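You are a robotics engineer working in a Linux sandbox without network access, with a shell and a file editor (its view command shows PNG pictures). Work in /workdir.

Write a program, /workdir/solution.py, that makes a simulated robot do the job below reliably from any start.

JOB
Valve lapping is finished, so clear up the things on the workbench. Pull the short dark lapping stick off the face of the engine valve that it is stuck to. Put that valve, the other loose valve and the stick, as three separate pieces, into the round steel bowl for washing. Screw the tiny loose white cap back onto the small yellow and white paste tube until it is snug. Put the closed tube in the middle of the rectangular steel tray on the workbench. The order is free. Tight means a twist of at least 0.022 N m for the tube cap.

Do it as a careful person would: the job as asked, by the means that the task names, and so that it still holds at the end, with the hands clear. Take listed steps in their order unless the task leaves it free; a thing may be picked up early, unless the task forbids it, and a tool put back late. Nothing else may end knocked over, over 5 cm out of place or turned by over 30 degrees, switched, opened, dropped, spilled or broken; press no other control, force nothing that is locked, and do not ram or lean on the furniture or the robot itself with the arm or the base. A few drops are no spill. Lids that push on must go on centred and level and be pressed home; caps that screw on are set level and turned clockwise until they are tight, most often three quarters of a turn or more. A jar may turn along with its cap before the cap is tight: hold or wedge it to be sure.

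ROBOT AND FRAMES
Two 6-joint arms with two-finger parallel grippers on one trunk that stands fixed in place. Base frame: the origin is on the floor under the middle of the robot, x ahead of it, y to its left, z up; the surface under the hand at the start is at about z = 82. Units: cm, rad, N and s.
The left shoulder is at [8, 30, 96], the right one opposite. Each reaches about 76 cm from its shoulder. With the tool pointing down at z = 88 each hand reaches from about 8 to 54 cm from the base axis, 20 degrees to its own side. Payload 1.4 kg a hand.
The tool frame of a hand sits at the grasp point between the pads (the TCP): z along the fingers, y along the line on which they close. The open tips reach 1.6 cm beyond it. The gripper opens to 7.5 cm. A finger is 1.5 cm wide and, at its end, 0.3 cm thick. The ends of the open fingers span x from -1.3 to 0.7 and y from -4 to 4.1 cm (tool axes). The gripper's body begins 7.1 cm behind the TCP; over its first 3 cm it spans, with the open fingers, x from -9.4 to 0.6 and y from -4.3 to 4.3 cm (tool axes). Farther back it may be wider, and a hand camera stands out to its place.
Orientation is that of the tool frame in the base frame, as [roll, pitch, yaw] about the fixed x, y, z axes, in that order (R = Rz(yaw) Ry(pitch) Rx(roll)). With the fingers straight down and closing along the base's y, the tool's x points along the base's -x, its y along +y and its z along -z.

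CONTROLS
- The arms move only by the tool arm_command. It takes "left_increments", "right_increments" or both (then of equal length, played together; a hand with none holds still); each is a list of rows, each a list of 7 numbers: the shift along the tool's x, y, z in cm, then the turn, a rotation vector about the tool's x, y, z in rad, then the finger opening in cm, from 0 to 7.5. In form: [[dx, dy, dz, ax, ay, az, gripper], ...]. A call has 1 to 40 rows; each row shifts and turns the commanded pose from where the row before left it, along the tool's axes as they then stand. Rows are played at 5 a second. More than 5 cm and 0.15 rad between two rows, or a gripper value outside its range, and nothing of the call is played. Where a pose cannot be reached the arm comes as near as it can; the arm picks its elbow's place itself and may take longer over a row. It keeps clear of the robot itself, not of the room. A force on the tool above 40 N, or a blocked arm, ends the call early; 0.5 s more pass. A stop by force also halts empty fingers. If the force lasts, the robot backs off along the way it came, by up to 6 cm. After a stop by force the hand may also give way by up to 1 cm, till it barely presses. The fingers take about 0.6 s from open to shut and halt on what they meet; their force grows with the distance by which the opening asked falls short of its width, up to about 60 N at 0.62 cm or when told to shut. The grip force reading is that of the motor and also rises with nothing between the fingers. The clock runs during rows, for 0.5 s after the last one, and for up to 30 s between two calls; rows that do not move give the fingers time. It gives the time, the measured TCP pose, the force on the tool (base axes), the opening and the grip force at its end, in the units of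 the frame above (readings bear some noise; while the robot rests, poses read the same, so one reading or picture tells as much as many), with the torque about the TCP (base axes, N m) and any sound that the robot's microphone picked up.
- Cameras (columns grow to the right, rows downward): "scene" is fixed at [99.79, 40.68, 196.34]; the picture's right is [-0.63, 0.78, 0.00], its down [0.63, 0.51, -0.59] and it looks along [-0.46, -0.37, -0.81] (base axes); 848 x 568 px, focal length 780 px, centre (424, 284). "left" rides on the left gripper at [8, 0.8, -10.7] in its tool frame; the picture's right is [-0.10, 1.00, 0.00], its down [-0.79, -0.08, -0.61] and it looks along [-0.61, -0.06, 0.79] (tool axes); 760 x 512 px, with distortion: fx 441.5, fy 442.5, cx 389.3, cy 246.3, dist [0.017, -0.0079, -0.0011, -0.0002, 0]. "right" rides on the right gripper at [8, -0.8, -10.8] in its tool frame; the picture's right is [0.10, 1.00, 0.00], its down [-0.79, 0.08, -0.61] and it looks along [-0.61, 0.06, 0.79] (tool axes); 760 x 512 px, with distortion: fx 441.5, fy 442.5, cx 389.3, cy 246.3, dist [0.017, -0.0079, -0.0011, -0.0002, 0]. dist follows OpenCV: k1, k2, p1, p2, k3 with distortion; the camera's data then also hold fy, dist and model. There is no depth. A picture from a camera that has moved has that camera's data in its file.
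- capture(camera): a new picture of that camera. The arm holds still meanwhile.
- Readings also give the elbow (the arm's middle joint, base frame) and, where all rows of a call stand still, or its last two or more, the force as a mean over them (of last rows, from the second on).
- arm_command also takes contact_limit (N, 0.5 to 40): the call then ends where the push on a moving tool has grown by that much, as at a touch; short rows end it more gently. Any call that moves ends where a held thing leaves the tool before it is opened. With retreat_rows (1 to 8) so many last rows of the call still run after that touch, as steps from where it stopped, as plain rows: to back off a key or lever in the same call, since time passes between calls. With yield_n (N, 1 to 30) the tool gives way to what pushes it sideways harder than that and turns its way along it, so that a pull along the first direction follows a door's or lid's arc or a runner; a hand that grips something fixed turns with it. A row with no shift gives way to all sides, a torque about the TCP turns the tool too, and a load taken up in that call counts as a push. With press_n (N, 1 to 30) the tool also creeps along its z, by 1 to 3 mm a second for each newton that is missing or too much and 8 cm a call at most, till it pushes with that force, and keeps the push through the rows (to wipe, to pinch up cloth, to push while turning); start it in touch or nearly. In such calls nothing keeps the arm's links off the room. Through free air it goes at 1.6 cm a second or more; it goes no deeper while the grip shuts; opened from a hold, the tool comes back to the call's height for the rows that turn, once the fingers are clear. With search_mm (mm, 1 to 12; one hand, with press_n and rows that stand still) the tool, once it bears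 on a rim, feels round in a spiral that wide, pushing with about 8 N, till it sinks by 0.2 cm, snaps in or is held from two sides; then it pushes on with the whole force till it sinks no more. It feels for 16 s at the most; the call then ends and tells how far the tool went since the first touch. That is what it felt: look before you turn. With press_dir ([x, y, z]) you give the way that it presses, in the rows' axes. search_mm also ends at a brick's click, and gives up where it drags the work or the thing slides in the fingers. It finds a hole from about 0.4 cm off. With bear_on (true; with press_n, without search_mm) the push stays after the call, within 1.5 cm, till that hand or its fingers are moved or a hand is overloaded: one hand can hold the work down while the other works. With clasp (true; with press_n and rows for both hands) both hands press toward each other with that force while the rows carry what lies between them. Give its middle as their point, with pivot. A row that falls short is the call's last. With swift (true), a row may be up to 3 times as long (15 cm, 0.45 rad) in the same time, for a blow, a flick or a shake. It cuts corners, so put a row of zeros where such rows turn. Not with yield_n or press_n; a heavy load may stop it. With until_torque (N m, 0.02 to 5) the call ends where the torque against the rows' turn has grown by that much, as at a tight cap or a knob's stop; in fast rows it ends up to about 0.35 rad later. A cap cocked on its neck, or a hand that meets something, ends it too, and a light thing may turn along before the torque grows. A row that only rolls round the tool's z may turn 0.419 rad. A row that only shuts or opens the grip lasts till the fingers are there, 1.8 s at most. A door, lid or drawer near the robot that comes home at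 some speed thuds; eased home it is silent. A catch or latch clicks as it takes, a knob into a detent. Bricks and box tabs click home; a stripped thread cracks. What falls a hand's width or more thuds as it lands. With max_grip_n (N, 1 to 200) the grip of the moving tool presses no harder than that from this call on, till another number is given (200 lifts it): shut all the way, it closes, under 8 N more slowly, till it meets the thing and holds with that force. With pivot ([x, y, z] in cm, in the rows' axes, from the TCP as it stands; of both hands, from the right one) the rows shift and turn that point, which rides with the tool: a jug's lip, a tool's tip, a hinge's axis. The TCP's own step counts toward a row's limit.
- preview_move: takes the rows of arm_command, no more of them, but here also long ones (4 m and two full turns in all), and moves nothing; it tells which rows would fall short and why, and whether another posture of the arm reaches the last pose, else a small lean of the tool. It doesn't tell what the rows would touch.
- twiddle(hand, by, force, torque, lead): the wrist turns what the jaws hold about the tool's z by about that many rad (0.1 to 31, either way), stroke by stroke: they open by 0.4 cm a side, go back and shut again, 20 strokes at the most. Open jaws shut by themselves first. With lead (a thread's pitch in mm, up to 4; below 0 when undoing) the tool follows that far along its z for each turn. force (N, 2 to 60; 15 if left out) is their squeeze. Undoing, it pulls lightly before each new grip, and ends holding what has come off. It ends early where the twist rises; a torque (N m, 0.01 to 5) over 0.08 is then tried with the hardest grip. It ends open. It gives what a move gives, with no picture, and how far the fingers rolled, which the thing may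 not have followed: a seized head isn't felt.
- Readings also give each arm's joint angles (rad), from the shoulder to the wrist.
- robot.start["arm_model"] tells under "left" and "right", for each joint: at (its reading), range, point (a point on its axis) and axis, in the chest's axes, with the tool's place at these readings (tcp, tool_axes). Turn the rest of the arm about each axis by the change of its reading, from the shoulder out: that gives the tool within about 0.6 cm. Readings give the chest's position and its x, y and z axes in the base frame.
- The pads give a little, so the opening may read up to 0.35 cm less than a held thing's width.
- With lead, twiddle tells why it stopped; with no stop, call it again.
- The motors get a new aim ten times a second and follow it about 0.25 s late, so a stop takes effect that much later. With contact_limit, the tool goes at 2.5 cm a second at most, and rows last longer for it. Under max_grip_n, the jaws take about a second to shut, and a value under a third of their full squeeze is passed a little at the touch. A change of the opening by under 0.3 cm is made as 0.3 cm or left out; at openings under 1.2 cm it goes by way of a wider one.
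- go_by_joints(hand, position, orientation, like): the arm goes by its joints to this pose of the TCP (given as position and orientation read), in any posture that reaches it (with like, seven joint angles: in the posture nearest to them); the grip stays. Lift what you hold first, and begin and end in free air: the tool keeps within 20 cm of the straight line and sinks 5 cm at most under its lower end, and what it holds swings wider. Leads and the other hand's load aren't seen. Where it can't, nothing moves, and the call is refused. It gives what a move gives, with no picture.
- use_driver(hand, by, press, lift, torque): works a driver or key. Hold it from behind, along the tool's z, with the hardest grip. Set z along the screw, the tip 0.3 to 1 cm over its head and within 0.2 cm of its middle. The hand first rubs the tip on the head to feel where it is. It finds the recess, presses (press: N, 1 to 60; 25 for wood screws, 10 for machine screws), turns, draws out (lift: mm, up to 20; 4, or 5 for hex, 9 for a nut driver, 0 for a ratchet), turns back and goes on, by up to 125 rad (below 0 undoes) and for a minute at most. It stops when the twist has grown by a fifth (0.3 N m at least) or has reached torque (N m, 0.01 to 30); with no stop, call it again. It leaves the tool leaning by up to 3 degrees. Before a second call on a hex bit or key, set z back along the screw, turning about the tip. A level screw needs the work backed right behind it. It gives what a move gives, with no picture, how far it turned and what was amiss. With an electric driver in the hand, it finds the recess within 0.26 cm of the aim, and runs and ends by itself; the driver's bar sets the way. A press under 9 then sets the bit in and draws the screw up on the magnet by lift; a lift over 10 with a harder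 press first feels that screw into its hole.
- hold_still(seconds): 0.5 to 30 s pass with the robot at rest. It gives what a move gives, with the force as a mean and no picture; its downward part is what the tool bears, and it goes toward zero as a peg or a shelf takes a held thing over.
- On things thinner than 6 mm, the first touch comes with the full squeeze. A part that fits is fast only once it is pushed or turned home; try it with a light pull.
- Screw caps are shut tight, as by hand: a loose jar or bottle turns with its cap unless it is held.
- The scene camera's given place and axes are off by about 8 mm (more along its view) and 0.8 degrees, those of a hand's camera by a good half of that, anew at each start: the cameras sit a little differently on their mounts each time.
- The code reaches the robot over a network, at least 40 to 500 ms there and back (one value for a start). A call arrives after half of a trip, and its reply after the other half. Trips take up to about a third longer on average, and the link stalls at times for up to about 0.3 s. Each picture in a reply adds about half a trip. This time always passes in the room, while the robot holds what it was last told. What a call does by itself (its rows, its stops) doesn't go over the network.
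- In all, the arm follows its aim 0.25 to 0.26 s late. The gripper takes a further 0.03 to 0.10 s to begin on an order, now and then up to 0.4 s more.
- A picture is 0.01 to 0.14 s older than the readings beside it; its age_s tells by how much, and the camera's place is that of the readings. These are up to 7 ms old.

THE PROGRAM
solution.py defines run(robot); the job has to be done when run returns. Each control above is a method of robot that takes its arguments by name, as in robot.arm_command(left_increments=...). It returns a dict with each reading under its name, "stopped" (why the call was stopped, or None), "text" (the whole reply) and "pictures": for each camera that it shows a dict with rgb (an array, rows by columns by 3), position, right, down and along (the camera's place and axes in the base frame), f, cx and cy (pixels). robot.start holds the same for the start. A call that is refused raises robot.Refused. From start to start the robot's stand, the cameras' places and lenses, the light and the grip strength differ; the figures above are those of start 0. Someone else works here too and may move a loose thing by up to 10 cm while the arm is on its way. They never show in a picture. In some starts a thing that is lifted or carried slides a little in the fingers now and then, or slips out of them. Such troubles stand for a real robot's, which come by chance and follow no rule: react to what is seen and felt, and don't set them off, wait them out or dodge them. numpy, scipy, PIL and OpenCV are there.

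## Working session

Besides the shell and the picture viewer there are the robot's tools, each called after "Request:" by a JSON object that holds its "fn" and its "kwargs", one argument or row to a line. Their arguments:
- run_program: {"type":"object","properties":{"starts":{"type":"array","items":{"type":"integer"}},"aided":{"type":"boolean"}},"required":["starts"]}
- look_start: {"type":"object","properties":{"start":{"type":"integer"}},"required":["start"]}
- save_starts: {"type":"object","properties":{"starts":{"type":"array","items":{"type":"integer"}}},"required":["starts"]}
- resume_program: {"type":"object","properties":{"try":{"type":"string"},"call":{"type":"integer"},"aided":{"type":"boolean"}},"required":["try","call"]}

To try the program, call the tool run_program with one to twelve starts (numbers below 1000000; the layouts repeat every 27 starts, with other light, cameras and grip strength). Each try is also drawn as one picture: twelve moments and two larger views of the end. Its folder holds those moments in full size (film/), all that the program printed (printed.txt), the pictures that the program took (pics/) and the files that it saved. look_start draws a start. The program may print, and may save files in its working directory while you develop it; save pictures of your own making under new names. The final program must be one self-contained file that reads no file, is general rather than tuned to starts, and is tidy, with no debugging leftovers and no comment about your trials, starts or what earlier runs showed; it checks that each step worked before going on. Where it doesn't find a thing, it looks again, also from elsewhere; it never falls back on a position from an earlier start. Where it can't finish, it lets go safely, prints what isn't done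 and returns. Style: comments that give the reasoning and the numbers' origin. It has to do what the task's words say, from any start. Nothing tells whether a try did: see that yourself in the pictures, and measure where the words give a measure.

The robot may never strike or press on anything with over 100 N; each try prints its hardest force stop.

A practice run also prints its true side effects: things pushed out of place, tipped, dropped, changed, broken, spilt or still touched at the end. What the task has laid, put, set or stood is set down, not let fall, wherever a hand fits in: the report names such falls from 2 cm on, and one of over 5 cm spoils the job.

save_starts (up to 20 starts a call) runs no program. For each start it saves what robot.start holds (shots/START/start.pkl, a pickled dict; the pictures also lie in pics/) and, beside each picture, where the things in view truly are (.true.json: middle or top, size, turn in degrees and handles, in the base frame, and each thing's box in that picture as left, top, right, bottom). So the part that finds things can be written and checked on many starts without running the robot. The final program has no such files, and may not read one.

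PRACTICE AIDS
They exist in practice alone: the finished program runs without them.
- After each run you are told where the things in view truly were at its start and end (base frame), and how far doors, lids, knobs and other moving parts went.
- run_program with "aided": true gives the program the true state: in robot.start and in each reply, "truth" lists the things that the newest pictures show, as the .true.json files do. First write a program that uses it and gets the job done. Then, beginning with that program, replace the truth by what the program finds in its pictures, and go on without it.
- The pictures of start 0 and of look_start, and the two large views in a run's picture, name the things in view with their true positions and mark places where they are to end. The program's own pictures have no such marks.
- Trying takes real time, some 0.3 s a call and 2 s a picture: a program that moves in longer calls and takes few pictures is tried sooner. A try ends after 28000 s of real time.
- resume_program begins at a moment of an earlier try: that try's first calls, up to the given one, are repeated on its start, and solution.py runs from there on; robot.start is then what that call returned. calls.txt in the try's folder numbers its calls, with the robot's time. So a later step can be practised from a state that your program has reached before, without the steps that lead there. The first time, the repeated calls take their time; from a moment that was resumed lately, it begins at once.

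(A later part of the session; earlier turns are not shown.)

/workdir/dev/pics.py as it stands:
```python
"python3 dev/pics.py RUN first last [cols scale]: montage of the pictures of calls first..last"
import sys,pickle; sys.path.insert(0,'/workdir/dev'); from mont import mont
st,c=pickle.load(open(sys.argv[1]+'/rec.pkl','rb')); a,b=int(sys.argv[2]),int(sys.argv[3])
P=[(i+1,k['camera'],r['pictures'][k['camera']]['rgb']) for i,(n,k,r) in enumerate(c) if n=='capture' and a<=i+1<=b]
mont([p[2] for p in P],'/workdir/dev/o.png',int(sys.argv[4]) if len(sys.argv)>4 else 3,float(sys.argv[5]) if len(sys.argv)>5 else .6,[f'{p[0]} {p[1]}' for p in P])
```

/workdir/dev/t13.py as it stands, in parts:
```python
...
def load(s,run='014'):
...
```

Request:
{"fn": "run_program", "kwargs": {
  "starts": [110,111,112,113,114,115,116,117],
  "aided": true
}}

```text
start 110: the program ran to its end; ended at 499 s after 206 calls; force stops 0; side effects: none; picture: runs/031_start110/film.png
truly, at the start (base frame, cm): intake valve middle [51.9, 15.4, 83.5], turned -90.0 degrees; steel wash bowl middle [63.0, 28.0, 85.0], turned -90.0 degrees; exhaust valve middle [47.9, 25.2, 82.6], turned 148.0 degrees; lapping stick middle [45.9, 18.2, 82.9], turned -90.0 degrees; valve paste tube middle [45.0, -6.1, 82.9], turned 90.0 degrees; small steel tray middle [61.0, -12.0, 84.0], turned -90.0 degrees; wire brush middle [42.4, -38.6, 82.8], turned -90.0 degrees; tube cap middle [45.0, 10.0, 82.4], turned -90.0 degrees; paint brush middle [65.0, -38.0, 82.7], turned -70.0 degrees
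truly, at the end (base frame, cm): intake valve middle [63.0, 25.7, 83.1], turned -90.0 degrees; steel wash bowl middle [63.0, 28.0, 85.0], turned -90.0 degrees; exhaust valve middle [63.2, 30.3, 83.1], turned 60.0 degrees; lapping stick middle [63.5, 28.0, 83.2], turned -85.0 degrees; valve paste tube middle [61.8, -12.7, 83.1], turned -56.0 degrees; small steel tray middle [61.0, -12.0, 84.0], turned -90.0 degrees; wire brush middle [42.4, -38.6, 82.8], turned -90.0 degrees; left workbench drawer middle [49.7, 36.7, 67.0], slid to 0.0 (shut 0.0, open 32.0); right workbench drawer middle [49.7, -21.8, 67.0], slid to 0.0 (shut 0.0, open 32.0); paint brush middle [65.0, -38.0, 82.7], turned -70.0 degrees; tube cap middle [60.6, -10.0, 83.2], turned 43.0 degrees
truly, parts that move: left workbench drawer slides from 0 (shut) to 320 (open) mm: 0 at the start, 0 to 0 on the way, 0 at the end; right workbench drawer slides from 0 (shut) to 320 (open) mm: 0 at the start, 0 to 0 on the way, 0 at the end
The job is done.

start 111: the program ran to its end; ended at 552 s after 226 calls; force stops 0; side effects: none; picture: runs/031_start111/film.png
truly, at the start (base frame, cm): intake valve middle [46.9, 10.4, 83.5], turned -90.0 degrees; steel wash bowl middle [58.0, 23.0, 85.0], turned -90.0 degrees; exhaust valve middle [42.9, 20.2, 82.6], turned 148.0 degrees; lapping stick middle [40.9, 13.2, 82.9], turned -90.0 degrees; valve paste tube middle [40.0, -11.1, 82.9], turned 90.0 degrees; small steel tray middle [56.0, -17.0, 84.0], turned -90.0 degrees; wire brush middle [37.4, -43.6, 82.8], turned -90.0 degrees; paint brush middle [60.0, -43.0, 82.7], turned -70.0 degrees; tube cap middle [40.0, 5.0, 82.4], turned -90.0 degrees; cotton rag middle [62.8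, 62.6, 82.1], its own corners [[52.0, 73.3, 82.2], [52.1, 51.7, 82.2], [73.9, 51.8, 82.1], [73.5, 73.8, 82.2]], 98% lying open
truly, at the end (base frame, cm): intake valve middle [57.8, 21.1, 83.1], turned -99.0 degrees; steel wash bowl middle [58.0, 23.0, 85.0], turned -90.0 degrees; exhaust valve middle [58.9, 25.0, 83.1], turned 55.0 degrees; lapping stick middle [58.3, 22.9, 83.1], turned -89.0 degrees; valve paste tube middle [56.3, -16.4, 83.1], turned 91.0 degrees; small steel tray middle [56.0, -17.0, 84.0], turned -90.0 degrees; wire brush middle [37.4, -43.6, 82.8], turned -90.0 degrees; tube cap middle [55.8, -19.3, 83.2], turned 170.0 degrees; right workbench drawer middle [44.7, -26.8, 67.0], slid to 0.0 (shut 0.0, open 32.0); paint brush middle [60.0, -43.0, 82.7], turned -70.0 degrees
truly, parts that move: left workbench drawer slides from 0 (shut) to 320 (open) mm: 0 at the start, 0 to 0 on the way, 0 at the end; right workbench drawer slides from 0 (shut) to 320 (open) mm: 0 at the start, 0 to 0 on the way, 0 at the end
The job is done.

start 112: the program ran to its end; ended at 514 s after 213 calls; force stops 0; side effects: none; picture: runs/031_start112/film.png
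truly, at the start (base frame, cm): intake valve middle [51.9, 10.4, 83.5], turned -90.0 degrees; steel wash bowl middle [63.0, 23.0, 85.0], turned -90.0 degrees; exhaust valve middle [47.9, 20.2, 82.6], turned 148.0 degrees; lapping stick middle [45.9, 13.2, 82.9], turned -90.0 degrees; valve paste tube middle [45.0, -11.1, 82.9], turned 90.0 degrees; small steel tray middle [61.0, -17.0, 84.0], turned -90.0 degrees; wire brush middle [42.4, -43.6, 82.8], turned -90.0 degrees; tube cap middle [45.0, 5.0, 82.4], turned -90.0 degrees; paint brush middle [65.0, -43.0, 82.7], turned -70.0 degrees; cotton rag middle [67.8, 62.6, 82.1], its own corners [[57.0, 73.3, 82.2], [57.1, 51.7, 82.2], [78.9, 51.8, 82.1], [78.5, 73.8, 82.2]], 98% lying open
truly, at the end (base frame, cm): intake valve middle [63.2, 20.4, 83.2], turned -89.0 degrees; steel wash bowl middle [63.0, 23.0, 85.0], turned -90.0 degrees; exhaust valve middle [64.0, 24.9, 83.0], turned 48.0 degrees; lapping stick middle [62.7, 23.5, 83.2], turned -88.0 degrees; valve paste tube middle [62.2, -17.2, 83.1], turned -46.0 degrees; small steel tray middle [61.0, -17.0, 84.0], turned -90.0 degrees; wire brush middle [42.4, -43.6, 82.8], turned -90.0 degrees; tube cap middle [60.5, -14.7, 83.2], turned -148.0 degrees; right workbench drawer middle [49.7, -26.8, 67.0], slid to 0.0 (shut 0.0, open 32.0); left workbench drawer middle [49.7, 31.7, 67.0], slid to 0.0 (shut 0.0, open 32.0); paint brush middle [65.0, -43.0, 82.7], turned -70.0 degrees
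truly, parts that move: left workbench drawer slides from 0 (shut) to 320 (open) mm: 0 at the start, 0 to 0 on the way, 0 at the end; right workbench drawer slides from 0 (shut) to 320 (open) mm: 0 at the start, 0 to 0 on the way, 0 at the end
The job is done.

start 113: the program ran to its end; ended at 499 s after 221 calls; force stops 0; side effects: none; picture: runs/031_start113/film.png
truly, at the start (base frame, cm): intake valve middle [46.9, 5.4, 83.5], turned -90.0 degrees; steel wash bowl middle [58.0, 18.0, 85.0], turned -90.0 degrees; exhaust valve middle [42.9, 15.2, 82.6], turned 148.0 degrees; lapping stick middle [40.9, 8.2, 82.9], turned -90.0 degrees; valve paste tube middle [40.0, -16.1, 82.9], turned 90.0 degrees; small steel tray middle [56.0, -22.0, 84.0], turned -90.0 degrees; wire brush middle [37.4, -48.6, 82.8], turned -90.0 degrees; paint brush middle [60.0, -48.0, 82.7], turned -70.0 degrees; tube cap middle [40.0, 0.0, 82.4], turned -90.0 degrees; cotton rag middle [62.8, 57.6, 82.1], its own corners [[52.0, 68.3, 82.2], [52.1, 46.7, 82.2], [73.9, 46.8, 82.1], [73.5, 68.8, 82.2]], 98% lying open
truly, at the end (base frame, cm): intake valve middle [57.5, 15.9, 83.1], turned -102.0 degrees; steel wash bowl middle [58.0, 18.0, 85.0], turned -90.0 degrees; exhaust valve middle [58.2, 20.5, 83.0], turned 110.0 degrees; lapping stick middle [58.4, 17.8, 83.2], turned -93.0 degrees; valve paste tube middle [56.1, -22.5, 83.1], turned -86.0 degrees; small steel tray middle [56.0, -22.0, 84.0], turned -90.0 degrees; wire brush middle [37.4, -48.6, 82.8], turned -90.0 degrees; tube cap middle [56.5, -19.5, 83.2], turned 153.0 degrees; paint brush middle [60.0, -48.0, 82.7], turned -70.0 degrees
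truly, parts that move: left workbench drawer slides from 0 (shut) to 320 (open) mm: 0 at the start, 0 to 0 on the way, 0 at the end; right workbench drawer slides from 0 (shut) to 320 (open) mm: 0 at the start, 0 to 0 on the way, 0 at the end
The job is done.

start 114: the program ran to its end; ended at 476 s after 199 calls; force stops 0; side effects: none; picture: runs/031_start114/film.png
truly, at the start (base frame, cm): intake valve middle [51.9, 5.4, 83.5], turned -90.0 degrees; steel wash bowl middle [63.0, 18.0, 85.0], turned -90.0 degrees; exhaust valve middle [47.9, 15.2, 82.6], turned 148.0 degrees; lapping stick middle [45.9, 8.2, 82.9], turned -90.0 degrees; valve paste tube middle [45.0, -16.1, 82.9], turned 90.0 degrees; small steel tray middle [61.0, -22.0, 84.0], turned -90.0 degrees; wire brush middle [42.4, -48.6, 82.8], turned -90.0 degrees; tube cap middle [45.0, 0.0, 82.4], turned -90.0 degrees; paint brush middle [65.0, -48.0, 82.7], turned -70.0 degrees; cotton rag middle [67.8, 57.6, 82.1], its own corners [[57.0, 68.3, 82.2], [57.1, 46.7, 82.2], [78.9, 46.8, 82.1], [78.5, 68.8, 82.2]], 98% lying open
truly, at the end (base frame, cm): intake valve middle [62.8, 15.5, 83.2], turned -104.0 degrees; steel wash bowl middle [63.0, 18.0, 85.0], turned -90.0 degrees; exhaust valve middle [63.0, 20.1, 83.1], turned -116.0 degrees; lapping stick middle [63.0, 18.2, 83.2], turned -96.0 degrees; valve paste tube middle [61.4, -22.8, 83.1], turned -82.0 degrees; small steel tray middle [61.0, -22.0, 84.0], turned -90.0 degrees; wire brush middle [42.4, -48.6, 82.8], turned -90.0 degrees; tube cap middle [61.5, -19.9, 83.2], turned -2.0 degrees; right workbench drawer middle [49.7, -31.8, 67.0], slid to 0.0 (shut 0.0, open 32.0); left workbench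 drawer middle [49.7, 26.7, 67.0], slid to 0.0 (shut 0.0, open 32.0); paint brush middle [65.0, -48.0, 82.7], turned -70.0 degrees
truly, parts that move: left workbench drawer slides from 0 (shut) to 320 (open) mm: 0 at the start, 0 to 0 on the way, 0 at the end; right workbench drawer slides from 0 (shut) to 320 (open) mm: 0 at the start, 0 to 0 on the way, 0 at the end
The job is done.

start 115: the program ran to its end; ended at 513 s after 215 calls; force stops 0; side effects: none; picture: runs/031_start115/film.png
truly, at the start (base frame, cm): intake valve middle [51.9, 15.4, 83.5], turned -90.0 degrees; steel wash bowl middle [63.0, 28.0, 85.0], turned -90.0 degrees; exhaust valve middle [47.9, 25.2, 82.6], turned 148.0 degrees; lapping stick middle [45.9, 18.2, 82.9], turned -90.0 degrees; valve paste tube middle [45.0, -6.1, 82.9], turned 90.0 degrees; small steel tray middle [61.0, -12.0, 84.0], turned -90.0 degrees; wire brush middle [42.4, -38.6, 82.8], turned -90.0 degrees; tube cap middle [45.0, 10.0, 82.4], turned -90.0 degrees; paint brush middle [65.0, -38.0, 82.7], turned -70.0 degrees
truly, at the end (base frame, cm): intake valve middle [63.3, 26.1, 83.1], turned -84.0 degrees; steel wash bowl middle [63.0, 28.0, 85.0], turned -90.0 degrees; exhaust valve middle [63.3, 30.1, 83.1], turned -59.0 degrees; lapping stick middle [63.1, 27.9, 83.1], turned -83.0 degrees; valve paste tube middle [61.0, -12.7, 83.1], turned -60.0 degrees; small steel tray middle [61.0, -12.0, 84.0], turned -90.0 degrees; wire brush middle [42.4, -38.6, 82.8], turned -90.0 degrees; right workbench drawer middle [49.7, -21.8, 67.0], slid to 0.0 (shut 0.0, open 32.0); tube cap middle [60.0, -9.9, 83.2], turned 36.0 degrees; paint brush middle [65.0, -38.0, 82.7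], turned -70.0 degrees
truly, parts that move: left workbench drawer slides from 0 (shut) to 320 (open) mm: 0 at the start, 0 to 0 on the way, 0 at the end; right workbench drawer slides from 0 (shut) to 320 (open) mm: 0 at the start, 0 to 0 on the way, 0 at the end
Setback: the right arm stopped (stopped in row 12 (right hand): the held thing left the tool; the commanded pose is now the measured one).
The job is done.

start 116: the program ran to its end; ended at 527 s after 227 calls; force stops 0; side effects: none; picture: runs/031_start116/film.png
truly, at the start (base frame, cm): intake valve middle [46.9, 10.4, 83.5], turned -90.0 degrees; steel wash bowl middle [58.0, 23.0, 85.0], turned -90.0 degrees; exhaust valve middle [42.9, 20.2, 82.6], turned 148.0 degrees; lapping stick middle [40.9, 13.2, 82.9], turned -90.0 degrees; valve paste tube middle [40.0, -11.1, 82.9], turned 90.0 degrees; small steel tray middle [56.0, -17.0, 84.0], turned -90.0 degrees; wire brush middle [37.4, -43.6, 82.8], turned -90.0 degrees; paint brush middle [60.0, -43.0, 82.7], turned -70.0 degrees; tube cap middle [40.0, 5.0, 82.4], turned -90.0 degrees; cotton rag middle [62.8, 62.6, 82.1], its own corners [[52.0, 73.3, 82.2], [52.1, 51.7, 82.2], [73.9, 51.8, 82.1], [73.5, 73.8, 82.2]], 98% lying open
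truly, at the end (base frame, cm): intake valve middle [57.9, 20.9, 83.1], turned -96.0 degrees; steel wash bowl middle [58.0, 23.0, 85.0], turned -90.0 degrees; exhaust valve middle [58.7, 25.2, 83.1], turned 58.0 degrees; lapping stick middle [58.1, 22.8, 83.1], turned -89.0 degrees; valve paste tube middle [55.6, -17.3, 83.1], turned -62.0 degrees; small steel tray middle [56.0, -17.0, 84.0], turned -90.0 degrees; wire brush middle [37.4, -43.6, 82.8], turned -90.0 degrees; tube cap middle [54.7, -14.5, 83.2], turned 120.0 degrees; right workbench drawer middle [44.7, -26.8, 67.0], slid to 0.0 (shut 0.0, open 32.0); paint brush middle [60.0, -43.0, 82.7], turned -70.0 degrees
truly, parts that move: left workbench drawer slides from 0 (shut) to 320 (open) mm: 0 at the start, 0 to 0 on the way, 0 at the end; right workbench drawer slides from 0 (shut) to 320 (open) mm: 0 at the start, 0 to 0 on the way, 0 at the end
Setback: the right arm stopped (stopped in row 4 (right hand): the held thing left the tool; the commanded pose is now the measured one).
The job is done.

start 117: the program ran to its end; ended at 590 s after 206 calls; force stops 0; side effects: none; picture: runs/031_start117/film.png
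truly, at the start (base frame, cm): intake valve middle [51.9, 10.4, 83.5], turned -90.0 degrees; steel wash bowl middle [63.0, 23.0, 85.0], turned -90.0 degrees; exhaust valve middle [47.9, 20.2, 82.6], turned 148.0 degrees; lapping stick middle [45.9, 13.2, 82.9], turned -90.0 degrees; valve paste tube middle [45.0, -11.1, 82.9], turned 90.0 degrees; small steel tray middle [61.0, -17.0, 84.0], turned -90.0 degrees; wire brush middle [42.4, -43.6, 82.8], turned -90.0 degrees; tube cap middle [45.0, 5.0, 82.4], turned -90.0 degrees; paint brush middle [65.0, -43.0, 82.7], turned -70.0 degrees; cotton rag middle [67.8, 62.6, 82.1], its own corners [[57.0, 73.3, 82.2], [57.1, 51.7, 82.2], [78.9, 51.8, 82.1], [78.5, 73.8, 82.2]], 98% lying open
truly, at the end (base frame, cm): intake valve middle [63.0, 21.0, 83.1], turned -89.0 degrees; steel wash bowl middle [63.0, 23.0, 85.0], turned -90.0 degrees; exhaust valve middle [63.7, 25.1, 83.1], turned 13.0 degrees; lapping stick middle [63.1, 23.0, 83.1], turned -88.0 degrees; valve paste tube middle [61.3, -16.6, 83.1], turned 104.0 degrees; small steel tray middle [61.0, -17.0, 84.0], turned -90.0 degrees; wire brush middle [42.4, -43.6, 82.8], turned -90.0 degrees; tube cap middle [61.5, -19.5, 83.2], turned -5.0 degrees; right workbench drawer middle [49.7, -26.8, 67.0], slid to 0.0 (shut 0.0, open 32.0); left workbench drawer middle [49.7, 31.7, 67.0], slid to 0.0 (shut 0.0, open 32.0); paint brush middle [65.0, -43.0, 82.7], turned -70.0 degrees
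truly, parts that move: left workbench drawer slides from 0 (shut) to 320 (open) mm: 0 at the start, 0 to 0 on the way, 0 at the end; right workbench drawer slides from 0 (shut) to 320 (open) mm: 0 at the start, 0 to 0 on the way, 0 at the end
The job is done.
```

```bash
cd /workdir; for s in 110 111 112 113 114 115 116 117; do f=runs/031_start$s/log.txt; echo "== $s  find: $(grep -c ' find ' $f)  setbacks: $(grep -c SETBACK $f)"; grep -o "turn_cap [0-9.-]*" $f | cut -d' ' -f2 | tr '\n' ' '; grep "cap on tube" $f | tail -1 | grep -o "cap on tube.*tilt [0-9.]*"; echo -n "fits: "; grep -o "fit [0-9.]*" $f | cut -d' ' -f2 | sort | head -4 | tr '\n' ' '; echo; echo -n "search: "; grep " search " $f | tail -n +7 | awk '{print $(NF-1), $4}' | sort | head -5 | tr '\n' ';'; echo; echo -n "floor: "; grep -v -A1 "negative" $f | grep on_floor | awk '{print $(NF-1)}' | tr '\n' ' '; echo; done
```

```text
== 110  find: 0  setbacks: 0
0.25 0.31 0.44 0.53 0.55 cap on tube [-0.57 -0.01 -0.15] tilt 0.5
fits: 0.61 0.63 0.64 0.65 
search: 0.81 stick;0.81 tube;0.83 bowl;0.83 bowl;0.83 tray;
floor: 0.50 0.20 0.48 0.49 0.21 0.50 0.54 0.52 0.19 0.60 0.28 
== 111  find: 0  setbacks: 0
0.24 0.37 0.43 0.52 0.57 0.59 cap on tube [-0.58 -0.01 -0.1 ] tilt 0.4
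fits: 0.62 0.64 0.64 0.64 
search: 0.82 tray;0.82 tube;0.83 stick;0.84 tray;0.86 bowl;
floor: 0.59 0.20 0.57 0.62 0.19 0.52 0.61 0.50 0.19 0.49 0.35 
== 112  find: 0  setbacks: 0
0.27 0.35 0.46 0.52 0.54 cap on tube [-0.56 -0.   -0.12] tilt 0.3
fits: 0.64 0.65 0.65 0.65 
search: 0.59 tube;0.76 bowl;0.77 tray;0.78 bowl;0.78 stick;
floor: 0.60 0.23 0.51 0.62 0.21 0.43 0.58 0.53 0.18 0.56 0.27 
== 113  find: 1  setbacks: 0
0.33 0.40 0.50 0.58 0.59 cap on tube [-0.56  0.01 -0.14] tilt 0.6
fits: 0.66 0.66 0.66 0.67 
search: 0.16 tube;0.30 tube;0.33 tube;0.42 tube;0.77 tube;
floor: 0.61 0.27 0.57 0.61 0.20 0.57 0.60 0.54 0.21 0.64 0.28 
== 114  find: 0  setbacks: 0
0.25 0.40 0.46 0.55 0.57 cap on tube [-0.57 -0.01 -0.11] tilt 0.2
fits: 0.64 0.66 0.66 0.66 
search: 0.74 tube;0.75 bowl;0.81 bowl;0.82 bowl;0.82 stick;
floor: 0.64 0.19 0.56 0.61 0.20 0.57 0.64 0.54 0.15 0.61 0.25 
== 115  find: 0  setbacks: 1
0.25 0.34 0.41 0.50 0.53 cap on tube [-0.52 -0.02 -0.01] tilt 1.9
fits: 0.62 0.65 0.65 0.66 
search: 0.63 tube;0.67 tube;0.70 tube;0.82 bowl;0.83 loose;
floor: 0.55 0.23 0.57 0.58 0.20 0.49 0.58 0.53 0.21 0.48 0.27 
== 116  find: 0  setbacks: 1
0.29 0.39 0.47 0.56 0.56 cap on tube [-0.56 -0.   -0.13] tilt 0.6
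fits: 0.64 0.64 0.65 0.65 
search: 0.78 tube;0.79 tube;0.80 tray;0.80 tube;0.83 stick;
floor: 0.58 0.22 0.56 0.52 0.18 0.56 0.54 0.50 0.20 0.65 0.27 
== 117  find: 0  setbacks: 0
0.30 0.38 0.49 0.56 0.57 cap on tube [-0.57 -0.01 -0.1 ] tilt 1.0
fits: 0.59 0.66 0.66 0.66 
search: 0.76 bowl;0.79 stick;0.82 tube;0.83 bowl;0.83 tray;
floor: 0.57 0.23 0.53 0.61 0.19 0.51 0.59 0.54 0.22 0.55 0.29 
```

View /workdir/runs/031_start115/film.png

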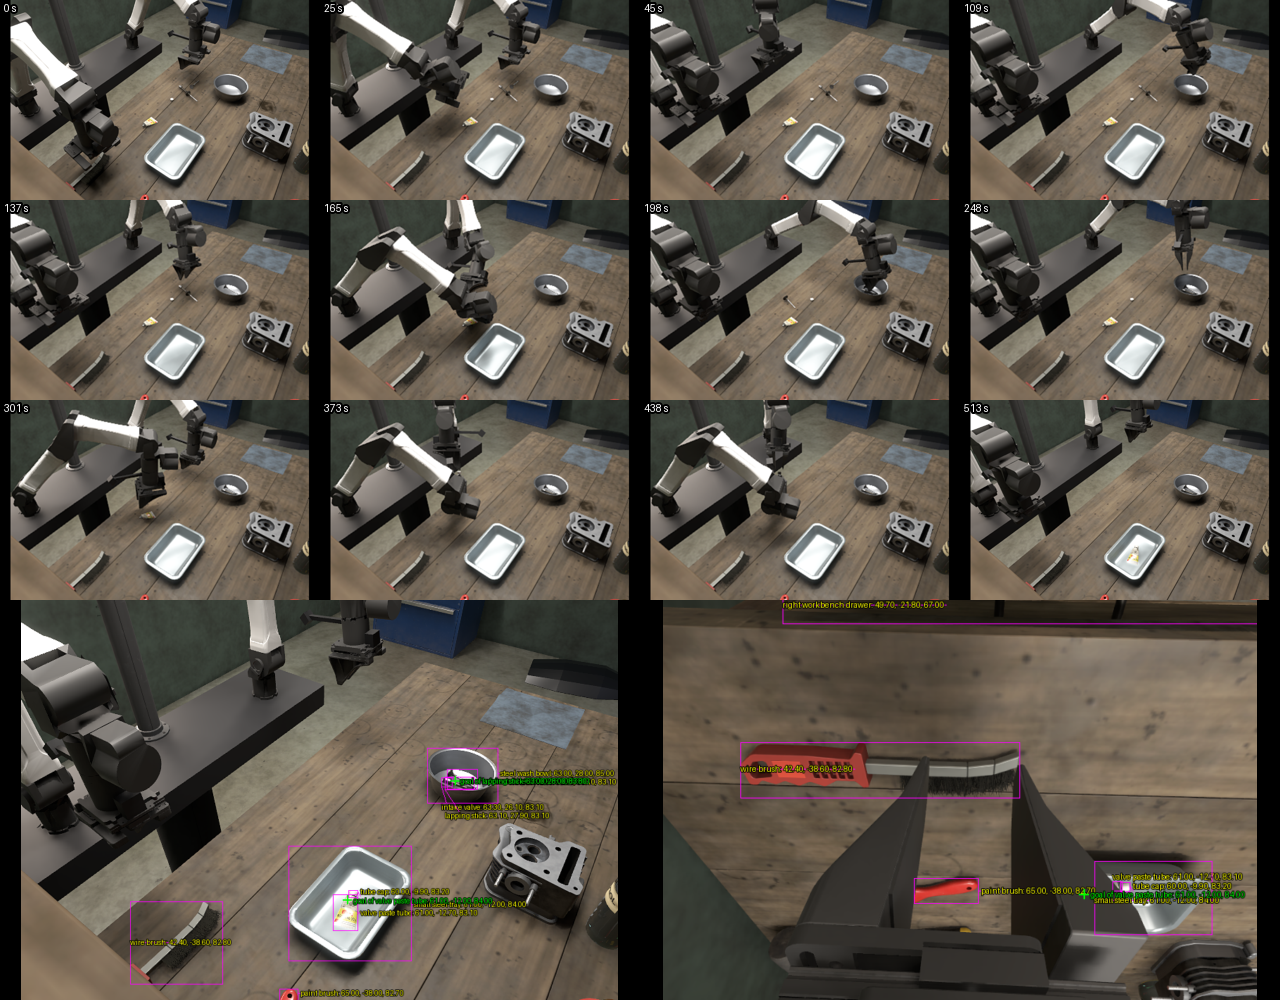

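```bash
cd /workdir; grep -h "heard" runs/0[23]*/log.txt | awk '{$1="";$2="";print}' | sort | uniq -c; for s in 115 116; do grep -B3 -A6 "STOP" runs/031_start$s/log.txt | cut -c1-150; done; cp -r src dev/src_031
```

```text
     49   ! heard pop
     10   ! heard thud
      1   ! heard thud, thud
114   290s outlined tube (.)
115   294s    fingers right w 2.75 [1]
115   294s    holds tube [1.98 0.   0.8 ] [ 1.    0.01 -0.05] tip z 82.24
117   299s    STOP stopped in row 12 (right hand): the held thing left the tool; the commanded pose is now the measured one
117   299s   SETBACK in close_tube the right arm stopped (stopped in row 12 (right hand): the held thing left the tool; the commanded pose is now the 
117   299s recover 
117   299s close_tube 
117   299s take_cap 
117   299s take left cap
117   299s take right tube
119   294s outlined tube (.)
120   298s    fingers right w 2.66 [1]
120   298s    holds tube [1.8  0.   0.72] [ 1.    0.01 -0.05] tip z 82.16
121   301s    STOP stopped in row 4 (right hand): the held thing left the tool; the commanded pose is now the measured one
121   301s   SETBACK in take the right arm stopped (stopped in row 4 (right hand): the held thing left the tool; the commanded pose is now the measure
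121   301s recover 
121   301s close_tube 
121   301s take_cap 
121   301s take left cap
121   301s take right tube
```

Request:
{"fn": "run_program", "kwargs": {
  "starts": [120,121,122,123,124,125,126,127,128,129],
  "aided": true
}}

```text
start 120: the program ran to its end; ended at 555 s after 217 calls; force stops 0; side effects: none; picture: runs/032_start120/film.png
truly, at the start (base frame, cm): intake valve middle [51.9, 15.4, 83.5], turned -90.0 degrees; steel wash bowl middle [63.0, 28.0, 85.0], turned -90.0 degrees; exhaust valve middle [47.9, 25.2, 82.6], turned 148.0 degrees; lapping stick middle [45.9, 18.2, 82.9], turned -90.0 degrees; valve paste tube middle [45.0, -6.1, 82.9], turned 90.0 degrees; small steel tray middle [61.0, -12.0, 84.0], turned -90.0 degrees; wire brush middle [42.4, -38.6, 82.8], turned -90.0 degrees; tube cap middle [45.0, 10.0, 82.4], turned -90.0 degrees; paint brush middle [65.0, -38.0, 82.7], turned -70.0 degrees
truly, at the end (base frame, cm): intake valve middle [63.2, 26.0, 83.1], turned -83.0 degrees; steel wash bowl middle [63.0, 28.0, 85.0], turned -90.0 degrees; exhaust valve middle [63.6, 30.1, 83.1], turned 37.0 degrees; lapping stick middle [63.4, 28.1, 83.2], turned -86.0 degrees; valve paste tube middle [61.3, -12.1, 83.1], turned -59.0 degrees; small steel tray middle [60.9, -12.0, 84.0], turned -90.0 degrees; wire brush middle [42.4, -38.6, 82.8], turned -90.0 degrees; left workbench drawer middle [49.7, 36.7, 67.0], slid to 0.0 (shut 0.0, open 32.0); right workbench drawer middle [49.7, -21.8, 67.0], slid to 0.0 (shut 0.0, open 32.0); paint brush middle [65.0, -38.0, 82.7], turned -70.0 degrees; tube cap middle [60.2, -9.4, 83.2], turned 39.0 degrees
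truly, parts that move: left workbench drawer slides from 0 (shut) to 320 (open) mm: 0 at the start, 0 to 0 on the way, 0 at the end; right workbench drawer slides from 0 (shut) to 320 (open) mm: 0 at the start, 0 to 0 on the way, 0 at the end
The job is done.

start 121: the program ran to its end; ended at 510 s after 204 calls; force stops 0; side effects: none; picture: runs/032_start121/film.png
truly, at the start (base frame, cm): intake valve middle [46.9, 10.4, 83.5], turned -90.0 degrees; steel wash bowl middle [58.0, 23.0, 85.0], turned -90.0 degrees; exhaust valve middle [42.9, 20.2, 82.6], turned 148.0 degrees; lapping stick middle [40.9, 13.2, 82.9], turned -90.0 degrees; valve paste tube middle [40.0, -11.1, 82.9], turned 90.0 degrees; small steel tray middle [56.0, -17.0, 84.0], turned -90.0 degrees; wire brush middle [37.4, -43.6, 82.8], turned -90.0 degrees; paint brush middle [60.0, -43.0, 82.7], turned -70.0 degrees; tube cap middle [40.0, 5.0, 82.4], turned -90.0 degrees; cotton rag middle [62.8, 62.6, 82.1], its own corners [[52.0, 73.3, 82.2], [52.1, 51.7, 82.2], [73.9, 51.8, 82.1], [73.5, 73.8, 82.2]], 98% lying open
truly, at the end (base frame, cm): intake valve middle [57.9, 20.8, 83.1], turned -100.0 degrees; steel wash bowl middle [58.0, 23.0, 85.0], turned -90.0 degrees; exhaust valve middle [58.9, 25.0, 83.1], turned 32.0 degrees; lapping stick middle [58.3, 22.7, 83.2], turned -18.0 degrees; valve paste tube middle [56.3, -17.3, 83.1], turned -83.0 degrees; small steel tray middle [56.0, -17.0, 84.0], turned -90.0 degrees; wire brush middle [37.4, -43.6, 82.8], turned -90.0 degrees; tube cap middle [56.4, -14.3, 83.2], turned 128.0 degrees; right workbench drawer middle [44.7, -26.8, 67.0], slid to 0.0 (shut 0.0, open 32.0); paint brush middle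 [60.0, -43.0, 82.7], turned -70.0 degrees
truly, parts that move: left workbench drawer slides from 0 (shut) to 320 (open) mm: 0 at the start, 0 to 0 on the way, 0 at the end; right workbench drawer slides from 0 (shut) to 320 (open) mm: 0 at the start, 0 to 0 on the way, 0 at the end
The job is done.

start 122: the program ran to its end; ended at 556 s after 225 calls; force stops 0; side effects: none; picture: runs/032_start122/film.png
truly, at the start (base frame, cm): intake valve middle [51.9, 10.4, 83.5], turned -90.0 degrees; steel wash bowl middle [63.0, 23.0, 85.0], turned -90.0 degrees; exhaust valve middle [47.9, 20.2, 82.6], turned 148.0 degrees; lapping stick middle [45.9, 13.2, 82.9], turned -90.0 degrees; valve paste tube middle [45.0, -11.1, 82.9], turned 90.0 degrees; small steel tray middle [61.0, -17.0, 84.0], turned -90.0 degrees; wire brush middle [42.4, -43.6, 82.8], turned -90.0 degrees; tube cap middle [45.0, 5.0, 82.4], turned -90.0 degrees; paint brush middle [65.0, -43.0, 82.7], turned -70.0 degrees; cotton rag middle [67.8, 62.6, 82.1], its own corners [[57.0, 73.3, 82.2], [57.1, 51.7, 82.2], [78.9, 51.8, 82.1], [78.5, 73.8, 82.2]], 98% lying open
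truly, at the end (base frame, cm): steel wash bowl middle [63.0, 23.0, 85.0], turned -90.0 degrees; exhaust valve middle [63.6, 25.4, 83.1], turned 69.0 degrees; lapping stick middle [63.7, 23.0, 83.2], turned -90.0 degrees; valve paste tube middle [61.2, -17.1, 83.1], turned 109.0 degrees; small steel tray middle [61.0, -17.0, 84.0], turned -90.0 degrees; wire brush middle [42.4, -43.6, 82.8], turned -90.0 degrees; tube cap middle [61.7, -20.1, 83.2], turned -95.0 degrees; right workbench drawer middle [49.7, -26.8, 67.0], slid to 0.0 (shut 0.0, open 32.0); left workbench drawer middle [49.7, 31.7, 67.0], slid to 0.0 (shut 0.0, open 32.0); paint brush middle [65.0, -43.0, 82.7], turned -70.0 degrees
truly, parts that move: left workbench drawer slides from 0 (shut) to 320 (open) mm: 0 at the start, 0 to 0 on the way, 0 at the end; right workbench drawer slides from 0 (shut) to 320 (open) mm: 0 at the start, 0 to 0 on the way, 0 at the end
Setback: the right arm stopped (stopped in row 20 (right hand): the held thing left the tool; the commanded pose is now the measured one).
The job is done.

start 123: the program ran to its end; ended at 553 s after 242 calls; force stops 0; side effects: none; picture: runs/032_start123/film.png
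truly, at the start (base frame, cm): intake valve middle [46.9, 5.4, 83.5], turned -90.0 degrees; steel wash bowl middle [58.0, 18.0, 85.0], turned -90.0 degrees; exhaust valve middle [42.9, 15.2, 82.6], turned 148.0 degrees; lapping stick middle [40.9, 8.2, 82.9], turned -90.0 degrees; valve paste tube middle [40.0, -16.1, 82.9], turned 90.0 degrees; small steel tray middle [56.0, -22.0, 84.0], turned -90.0 degrees; wire brush middle [37.4, -48.6, 82.8], turned -90.0 degrees; paint brush middle [60.0, -48.0, 82.7], turned -70.0 degrees; tube cap middle [40.0, 0.0, 82.4], turned -90.0 degrees; cotton rag middle [62.8, 57.6, 82.1], its own corners [[52.0, 68.3, 82.2], [52.1, 46.7, 82.2], [73.9, 46.8, 82.1], [73.5, 68.8, 82.2]], 98% lying open
truly, at the end (base frame, cm): intake valve middle [57.8, 15.9, 83.1], turned -116.0 degrees; steel wash bowl middle [58.0, 18.0, 85.0], turned -90.0 degrees; exhaust valve middle [58.4, 20.0, 83.1], turned -116.0 degrees; lapping stick middle [58.1, 17.9, 83.2], turned 76.0 degrees; valve paste tube middle [56.2, -22.5, 83.1], turned -68.0 degrees; small steel tray middle [56.0, -22.0, 84.0], turned -90.0 degrees; wire brush middle [37.4, -48.6, 82.8], turned -90.0 degrees; tube cap middle [55.6, -19.6, 83.2], turned 14.0 degrees; paint brush middle [60.0, -48.0, 82.7], turned -70.0 degrees
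truly, parts that move: left workbench drawer slides from 0 (shut) to 320 (open) mm: 0 at the start, 0 to 0 on the way, 0 at the end; right workbench drawer slides from 0 (shut) to 320 (open) mm: 0 at the start, 0 to 0 on the way, 0 at the end
Setback: the left arm stopped (stopped in row 7 (left hand): the held thing left the tool; the commanded pose is now the measured one).
The job is done.

start 124: the program ran to its end; ended at 524 s after 223 calls; force stops 0; side effects: none; picture: runs/032_start124/film.png
truly, at the start (base frame, cm): intake valve middle [51.9, 5.4, 83.5], turned -90.0 degrees; steel wash bowl middle [63.0, 18.0, 85.0], turned -90.0 degrees; exhaust valve middle [47.9, 15.2, 82.6], turned 148.0 degrees; lapping stick middle [45.9, 8.2, 82.9], turned -90.0 degrees; valve paste tube middle [45.0, -16.1, 82.9], turned 90.0 degrees; small steel tray middle [61.0, -22.0, 84.0], turned -90.0 degrees; wire brush middle [42.4, -48.6, 82.8], turned -90.0 degrees; tube cap middle [45.0, 0.0, 82.4], turned -90.0 degrees; paint brush middle [65.0, -48.0, 82.7], turned -70.0 degrees; cotton rag middle [67.8, 57.6, 82.1], its own corners [[57.0, 68.3, 82.2], [57.1, 46.7, 82.2], [78.9, 46.8, 82.1], [78.5, 68.8, 82.2]], 98% lying open
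truly, at the end (base frame, cm): intake valve middle [63.1, 15.7, 83.2], turned -102.0 degrees; steel wash bowl middle [63.0, 18.0, 85.0], turned -90.0 degrees; exhaust valve middle [64.4, 20.0, 83.0], turned 57.0 degrees; lapping stick middle [63.8, 18.0, 83.2], turned -96.0 degrees; valve paste tube middle [61.2, -21.7, 83.1], turned 106.0 degrees; small steel tray middle [61.0, -22.0, 84.0], turned -90.0 degrees; wire brush middle [42.4, -48.6, 82.8], turned -90.0 degrees; tube cap middle [61.5, -24.6, 83.2], turned 7.0 degrees; right workbench drawer middle [49.7, -31.8, 67.0], slid to 0.0 (shut 0.0, open 32.0); left workbench drawer middle [49.7, 26.7, 67.0], slid to 0.0 (shut 0.0, open 32.0); paint brush middle [65.0, -48.0, 82.7], turned -70.0 degrees
truly, parts that move: left workbench drawer slides from 0 (shut) to 320 (open) mm: 0 at the start, 0 to 0 on the way, 0 at the end; right workbench drawer slides from 0 (shut) to 320 (open) mm: 0 at the start, 0 to 0 on the way, 0 at the end
The job is done.

start 125: the program ran to its end; ended at 512 s after 208 calls; force stops 0; side effects: none; picture: runs/032_start125/film.png
truly, at the start (base frame, cm): intake valve middle [51.9, 15.4, 83.5], turned -90.0 degrees; steel wash bowl middle [63.0, 28.0, 85.0], turned -90.0 degrees; exhaust valve middle [47.9, 25.2, 82.6], turned 148.0 degrees; lapping stick middle [45.9, 18.2, 82.9], turned -90.0 degrees; valve paste tube middle [45.0, -6.1, 82.9], turned 90.0 degrees; small steel tray middle [61.0, -12.0, 84.0], turned -90.0 degrees; wire brush middle [42.4, -38.6, 82.8], turned -90.0 degrees; tube cap middle [45.0, 10.0, 82.4], turned -90.0 degrees; paint brush middle [65.0, -38.0, 82.7], turned -70.0 degrees
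truly, at the end (base frame, cm): intake valve middle [63.6, 25.8, 83.1], turned -72.0 degrees; steel wash bowl middle [63.0, 28.0, 85.0], turned -90.0 degrees; exhaust valve middle [64.2, 30.2, 83.1], turned 59.0 degrees; lapping stick middle [63.4, 27.9, 83.2], turned -81.0 degrees; valve paste tube middle [61.2, -11.0, 83.1], turned 129.0 degrees; small steel tray middle [61.0, -12.0, 84.0], turned -90.0 degrees; wire brush middle [42.4, -38.6, 82.8], turned -90.0 degrees; right workbench drawer middle [49.7, -21.8, 67.0], slid to 0.0 (shut 0.0, open 32.0); paint brush middle [65.0, -38.0, 82.7], turned -70.0 degrees; tube cap middle [62.6, -13.6, 83.2], turned -137.0 degrees
truly, parts that move: left workbench drawer slides from 0 (shut) to 320 (open) mm: 0 at the start, 0 to 0 on the way, 0 at the end; right workbench drawer slides from 0 (shut) to 320 (open) mm: 0 at the start, 0 to 0 on the way, 0 at the end
The job is done.

start 126: the program ran to its end; ended at 489 s after 219 calls; force stops 0; side effects: none; picture: runs/032_start126/film.png
truly, at the start (base frame, cm): intake valve middle [46.9, 10.4, 83.5], turned -90.0 degrees; steel wash bowl middle [58.0, 23.0, 85.0], turned -90.0 degrees; exhaust valve middle [42.9, 20.2, 82.6], turned 148.0 degrees; lapping stick middle [40.9, 13.2, 82.9], turned -90.0 degrees; valve paste tube middle [40.0, -11.1, 82.9], turned 90.0 degrees; small steel tray middle [56.0, -17.0, 84.0], turned -90.0 degrees; wire brush middle [37.4, -43.6, 82.8], turned -90.0 degrees; paint brush middle [60.0, -43.0, 82.7], turned -70.0 degrees; tube cap middle [40.0, 5.0, 82.4], turned -90.0 degrees; cotton rag middle [62.8, 62.6, 82.1], its own corners [[52.0, 73.3, 82.2], [52.1, 51.7, 82.2], [73.9, 51.8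, 82.1], [73.5, 73.8, 82.2]], 98% lying open
truly, at the end (base frame, cm): intake valve middle [58.0, 20.8, 83.1], turned -100.0 degrees; steel wash bowl middle [58.0, 23.0, 85.0], turned -90.0 degrees; exhaust valve middle [58.6, 24.9, 83.1], turned -91.0 degrees; lapping stick middle [57.9, 22.9, 83.1], turned -89.0 degrees; valve paste tube middle [56.5, -17.5, 83.1], turned -67.0 degrees; small steel tray middle [56.0, -17.0, 84.0], turned -90.0 degrees; wire brush middle [37.4, -43.6, 82.8], turned -90.0 degrees; tube cap middle [55.9, -14.6, 83.2], turned 14.0 degrees; right workbench drawer middle [44.7, -26.8, 67.0], slid to 0.0 (shut 0.0, open 32.0); paint brush middle [60.0, -43.0, 82.7], turned -70.0 degrees
truly, parts that move: left workbench drawer slides from 0 (shut) to 320 (open) mm: 0 at the start, 0 to 0 on the way, 0 at the end; right workbench drawer slides from 0 (shut) to 320 (open) mm: 0 at the start, 0 to 0 on the way, 0 at the end
The job is done.

start 127: the program ran to its end; ended at 575 s after 216 calls; force stops 0; side effects: none; picture: runs/032_start127/film.png
truly, at the start (base frame, cm): intake valve middle [51.9, 10.4, 83.5], turned -90.0 degrees; steel wash bowl middle [63.0, 23.0, 85.0], turned -90.0 degrees; exhaust valve middle [47.9, 20.2, 82.6], turned 148.0 degrees; lapping stick middle [45.9, 13.2, 82.9], turned -90.0 degrees; valve paste tube middle [45.0, -11.1, 82.9], turned 90.0 degrees; small steel tray middle [61.0, -17.0, 84.0], turned -90.0 degrees; wire brush middle [42.4, -43.6, 82.8], turned -90.0 degrees; tube cap middle [45.0, 5.0, 82.4], turned -90.0 degrees; paint brush middle [65.0, -43.0, 82.7], turned -70.0 degrees; cotton rag middle [67.8, 62.6, 82.1], its own corners [[57.0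, 73.3, 82.2], [57.1, 51.7, 82.2], [78.9, 51.8, 82.1], [78.5, 73.8, 82.2]], 98% lying open
truly, at the end (base frame, cm): intake valve middle [62.9, 21.1, 83.1], turned -93.0 degrees; steel wash bowl middle [63.0, 23.0, 85.0], turned -90.0 degrees; exhaust valve middle [63.9, 25.4, 83.0], turned 60.0 degrees; lapping stick middle [63.6, 23.4, 83.2], turned -90.0 degrees; valve paste tube middle [61.6, -16.5, 83.1], turned 122.0 degrees; small steel tray middle [61.0, -17.0, 84.0], turned -90.0 degrees; wire brush middle [42.4, -43.6, 82.8], turned -90.0 degrees; tube cap middle [62.7, -19.2, 83.2], turned 14.0 degrees; right workbench drawer middle [49.7, -26.8, 67.0], slid to 0.0 (shut 0.0, open 32.0); left workbench drawer middle [49.7, 31.7, 67.0], slid to 0.0 (shut 0.0, open 32.0); paint brush middle [65.0, -43.0, 82.7], turned -70.0 degrees
truly, parts that move: left workbench drawer slides from 0 (shut) to 320 (open) mm: 0 at the start, 0 to 0 on the way, 0 at the end; right workbench drawer slides from 0 (shut) to 320 (open) mm: 0 at the start, 0 to 0 on the way, 0 at the end
The job is done.

start 128: the program ran to its end; ended at 484 s after 209 calls; force stops 0; side effects: none; picture: runs/032_start128/film.png
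truly, at the start (base frame, cm): intake valve middle [46.9, 5.4, 83.5], turned -90.0 degrees; steel wash bowl middle [58.0, 18.0, 85.0], turned -90.0 degrees; exhaust valve middle [42.9, 15.2, 82.6], turned 148.0 degrees; lapping stick middle [40.9, 8.2, 82.9], turned -90.0 degrees; valve paste tube middle [40.0, -16.1, 82.9], turned 90.0 degrees; small steel tray middle [56.0, -22.0, 84.0], turned -90.0 degrees; wire brush middle [37.4, -48.6, 82.8], turned -90.0 degrees; paint brush middle [60.0, -48.0, 82.7], turned -70.0 degrees; tube cap middle [40.0, 0.0, 82.4], turned -90.0 degrees; cotton rag middle [62.8, 57.6, 82.1], its own corners [[52.0, 68.3, 82.2], [52.1, 46.7, 82.2], [73.9, 46.8, 82.1], [73.5, 68.8, 82.2]], 98% lying open
truly, at the end (base frame, cm): intake valve middle [58.3, 15.7, 83.1], turned -98.0 degrees; steel wash bowl middle [58.0, 18.0, 85.0], turned -90.0 degrees; exhaust valve middle [58.4, 20.2, 83.1], turned -118.0 degrees; lapping stick middle [58.2, 17.8, 83.2], turned -96.0 degrees; valve paste tube middle [55.9, -21.5, 83.1], turned 71.0 degrees; small steel tray middle [56.0, -22.0, 84.0], turned -90.0 degrees; wire brush middle [37.4, -48.6, 82.8], turned -90.0 degrees; tube cap middle [54.5, -24.1, 83.2], turned -53.0 degrees; right workbench drawer middle [44.7, -31.8, 67.0], slid to 0.0 (shut 0.0, open 32.0); paint brush middle [60.0, -48.0, 82.7], turned -70.0 degrees
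truly, parts that move: left workbench drawer slides from 0 (shut) to 320 (open) mm: 0 at the start, 0 to 0 on the way, 0 at the end; right workbench drawer slides from 0 (shut) to 320 (open) mm: 0 at the start, 0 to 0 on the way, 0 at the end
The job is done.

start 129: the program ran to its end; ended at 532 s after 223 calls; force stops 0; side effects: none; picture: runs/032_start129/film.png
truly, at the start (base frame, cm): intake valve middle [51.9, 5.4, 83.5], turned -90.0 degrees; steel wash bowl middle [63.0, 18.0, 85.0], turned -90.0 degrees; exhaust valve middle [47.9, 15.2, 82.6], turned 148.0 degrees; lapping stick middle [45.9, 8.2, 82.9], turned -90.0 degrees; valve paste tube middle [45.0, -16.1, 82.9], turned 90.0 degrees; small steel tray middle [61.0, -22.0, 84.0], turned -90.0 degrees; wire brush middle [42.4, -48.6, 82.8], turned -90.0 degrees; tube cap middle [45.0, 0.0, 82.4], turned -90.0 degrees; paint brush middle [65.0, -48.0, 82.7], turned -70.0 degrees; cotton rag middle [67.8, 57.6, 82.1], its own corners [[57.0, 68.3, 82.2], [57.1, 46.7, 82.2], [78.9, 46.8, 82.1], [78.5, 68.8, 82.2]], 98% lying open
truly, at the end (base frame, cm): intake valve middle [63.1, 15.8, 83.1], turned -98.0 degrees; steel wash bowl middle [63.0, 18.0, 85.0], turned -90.0 degrees; exhaust valve middle [63.6, 20.1, 83.0], turned -75.0 degrees; lapping stick middle [63.8, 18.7, 83.1], turned -106.0 degrees; valve paste tube middle [61.0, -22.6, 83.1], turned -84.0 degrees; small steel tray middle [61.0, -22.0, 84.0], turned -90.0 degrees; wire brush middle [42.4, -48.6, 82.8], turned -90.0 degrees; tube cap middle [61.2, -19.6, 83.2], turned 176.0 degrees; right workbench drawer middle [49.7, -31.8, 67.0], slid to 0.0 (shut 0.0, open 32.0); left workbench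 drawer middle [49.7, 26.7, 67.0], slid to 0.0 (shut 0.0, open 32.0); paint brush middle [65.0, -48.0, 82.7], turned -70.0 degrees
truly, parts that move: left workbench drawer slides from 0 (shut) to 320 (open) mm: 0 at the start, 0 to 0 on the way, 0 at the end; right workbench drawer slides from 0 (shut) to 320 (open) mm: 0 at the start, 0 to 0 on the way, 0 at the end
Setback: the left arm stopped (stopped in row 6 (left hand): the held thing left the tool; the commanded pose is now the measured one).
The job is done.
```

```bash
cd /workdir; for s in 122 123 129; do echo == $s; grep -B4 -A9 "STOP" runs/032_start$s/log.txt | cut -c1-130; done; n=$(grep "on_floor freed" runs/032_start122/log.txt | tail -1 | awk '{print $1}'); echo $n; python3 dev/pics.py runs/032_start122 $n $n 1 1.0; python3 - <<EOF
import pickle
st,c=pickle.load(open('/workdir/runs/032_start122/rec.pkl','rb'))
for t in c[$n-1][2]['truth']: print({k:v for k,v in t.items() if k in('name','middle')} if isinstance(t,dict) else t)
EOF
```

```text
== 122
119   306s    settle right [ 45.26 -11.54  86.16] miss [ 0.09 -0.08 -0.16] [ 0.1 -0.1  0. ] q [ 0.49  0.82  1.17  1.21  1.56 -0.86
121   308s outlined tube (.)
122   312s    fingers right w 2.59 [1]
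122   312s    holds tube [1.81 0.   0.83] [ 1.    0.   -0.05] tip z 82.26
124   319s    STOP stopped in row 20 (right hand): the held thing left the tool; the commanded pose is now the measured one
124   319s   SETBACK in close_tube the right arm stopped (stopped in row 20 (right hand): the held thing left the tool; the comman
124   319s recover 
124   319s close_tube 
124   319s take_cap 
124   319s take left cap
124   319s take right tube
126   321s    search tube [38.68 -3.42  1.13] 0.38 [0]
126   321s find tube
126   321s look_at [35.77 -2.1  82.59] 23
== 123
 50   146s outlined stick with its valve (.)
 51   149s    fingers left w 0.67 [1]
 51   149s    holds stick with its valve [-2.56  0.    1.64] [-0.97  0.    0.26] tip z 82.14
 52   151s present_valve 
 53   153s    STOP stopped in row 7 (left hand): the held thing left the tool; the commanded pose is now the measured one
 53   153s   SETBACK in present_valve the left arm stopped (stopped in row 7 (left hand): the held thing left the tool; the comman
 53   153s recover 
 53   153s separate 
 53   153s take left stick with its valve
 55   155s    search stick with its valve [45.84  2.2  -0.4 ] 0.85 [0]
 57   160s    search stick with its valve [45.98  2.22 -0.4 ] 0.82 [0]
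 58   166s    settle left [39.08  5.16 86.29] miss [ 0.09  0.17 -0.02] [-0.3 -0.1  0. ] q [0.66 0.48 1.7  0.57 1.64 0.25] [1]
 60   168s outlined stick with its valve (.)
 61   170s    fingers left w 0.67 [1]
== 129
 48   146s outlined stick with its valve (.)
 49   148s    fingers left w 0.66 [1]
 49   148s    holds stick with its valve [-2.64  0.    1.74] [-0.97  0.01  0.25] tip z 82.21
 50   150s present_valve 
 51   152s    STOP stopped in row 6 (left hand): the held thing left the tool; the commanded pose is now the measured one
 51   152s   SETBACK in present_valve the left arm stopped (stopped in row 6 (left hand): the held thing left the tool; the comman
 51   152s recover 
 51   152s separate 
 51   152s take left stick with its valve
 53   154s    search stick with its valve [51.47  2.7  -0.38] 0.80 [0]
 55   159s    search stick with its valve [51.63  2.86 -0.38] 0.86 [0]
 56   164s    settle left [44.65  5.62 86.29] miss [ 0.09 -0.03  0.05] [ 0.1 -0.1 -0.1] q [0.56 0.65 1.44 0.72 1.63 0.11] [1]
 58   166s outlined stick with its valve (.)
 59   168s    fingers left w 0.66 [1]
108
{'name': 'intake valve'}
{'name': 'steel wash bowl'}
{'name': 'exhaust valve'}
{'name': 'lapping stick'}
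{'name': 'valve paste tube'}
{'name': 'small steel tray'}
{'name': 'tube cap'}
{'name': 'cylinder head'}
{'name': 'labelled petrol bottle'}
{'name': 'cotton rag'}
```

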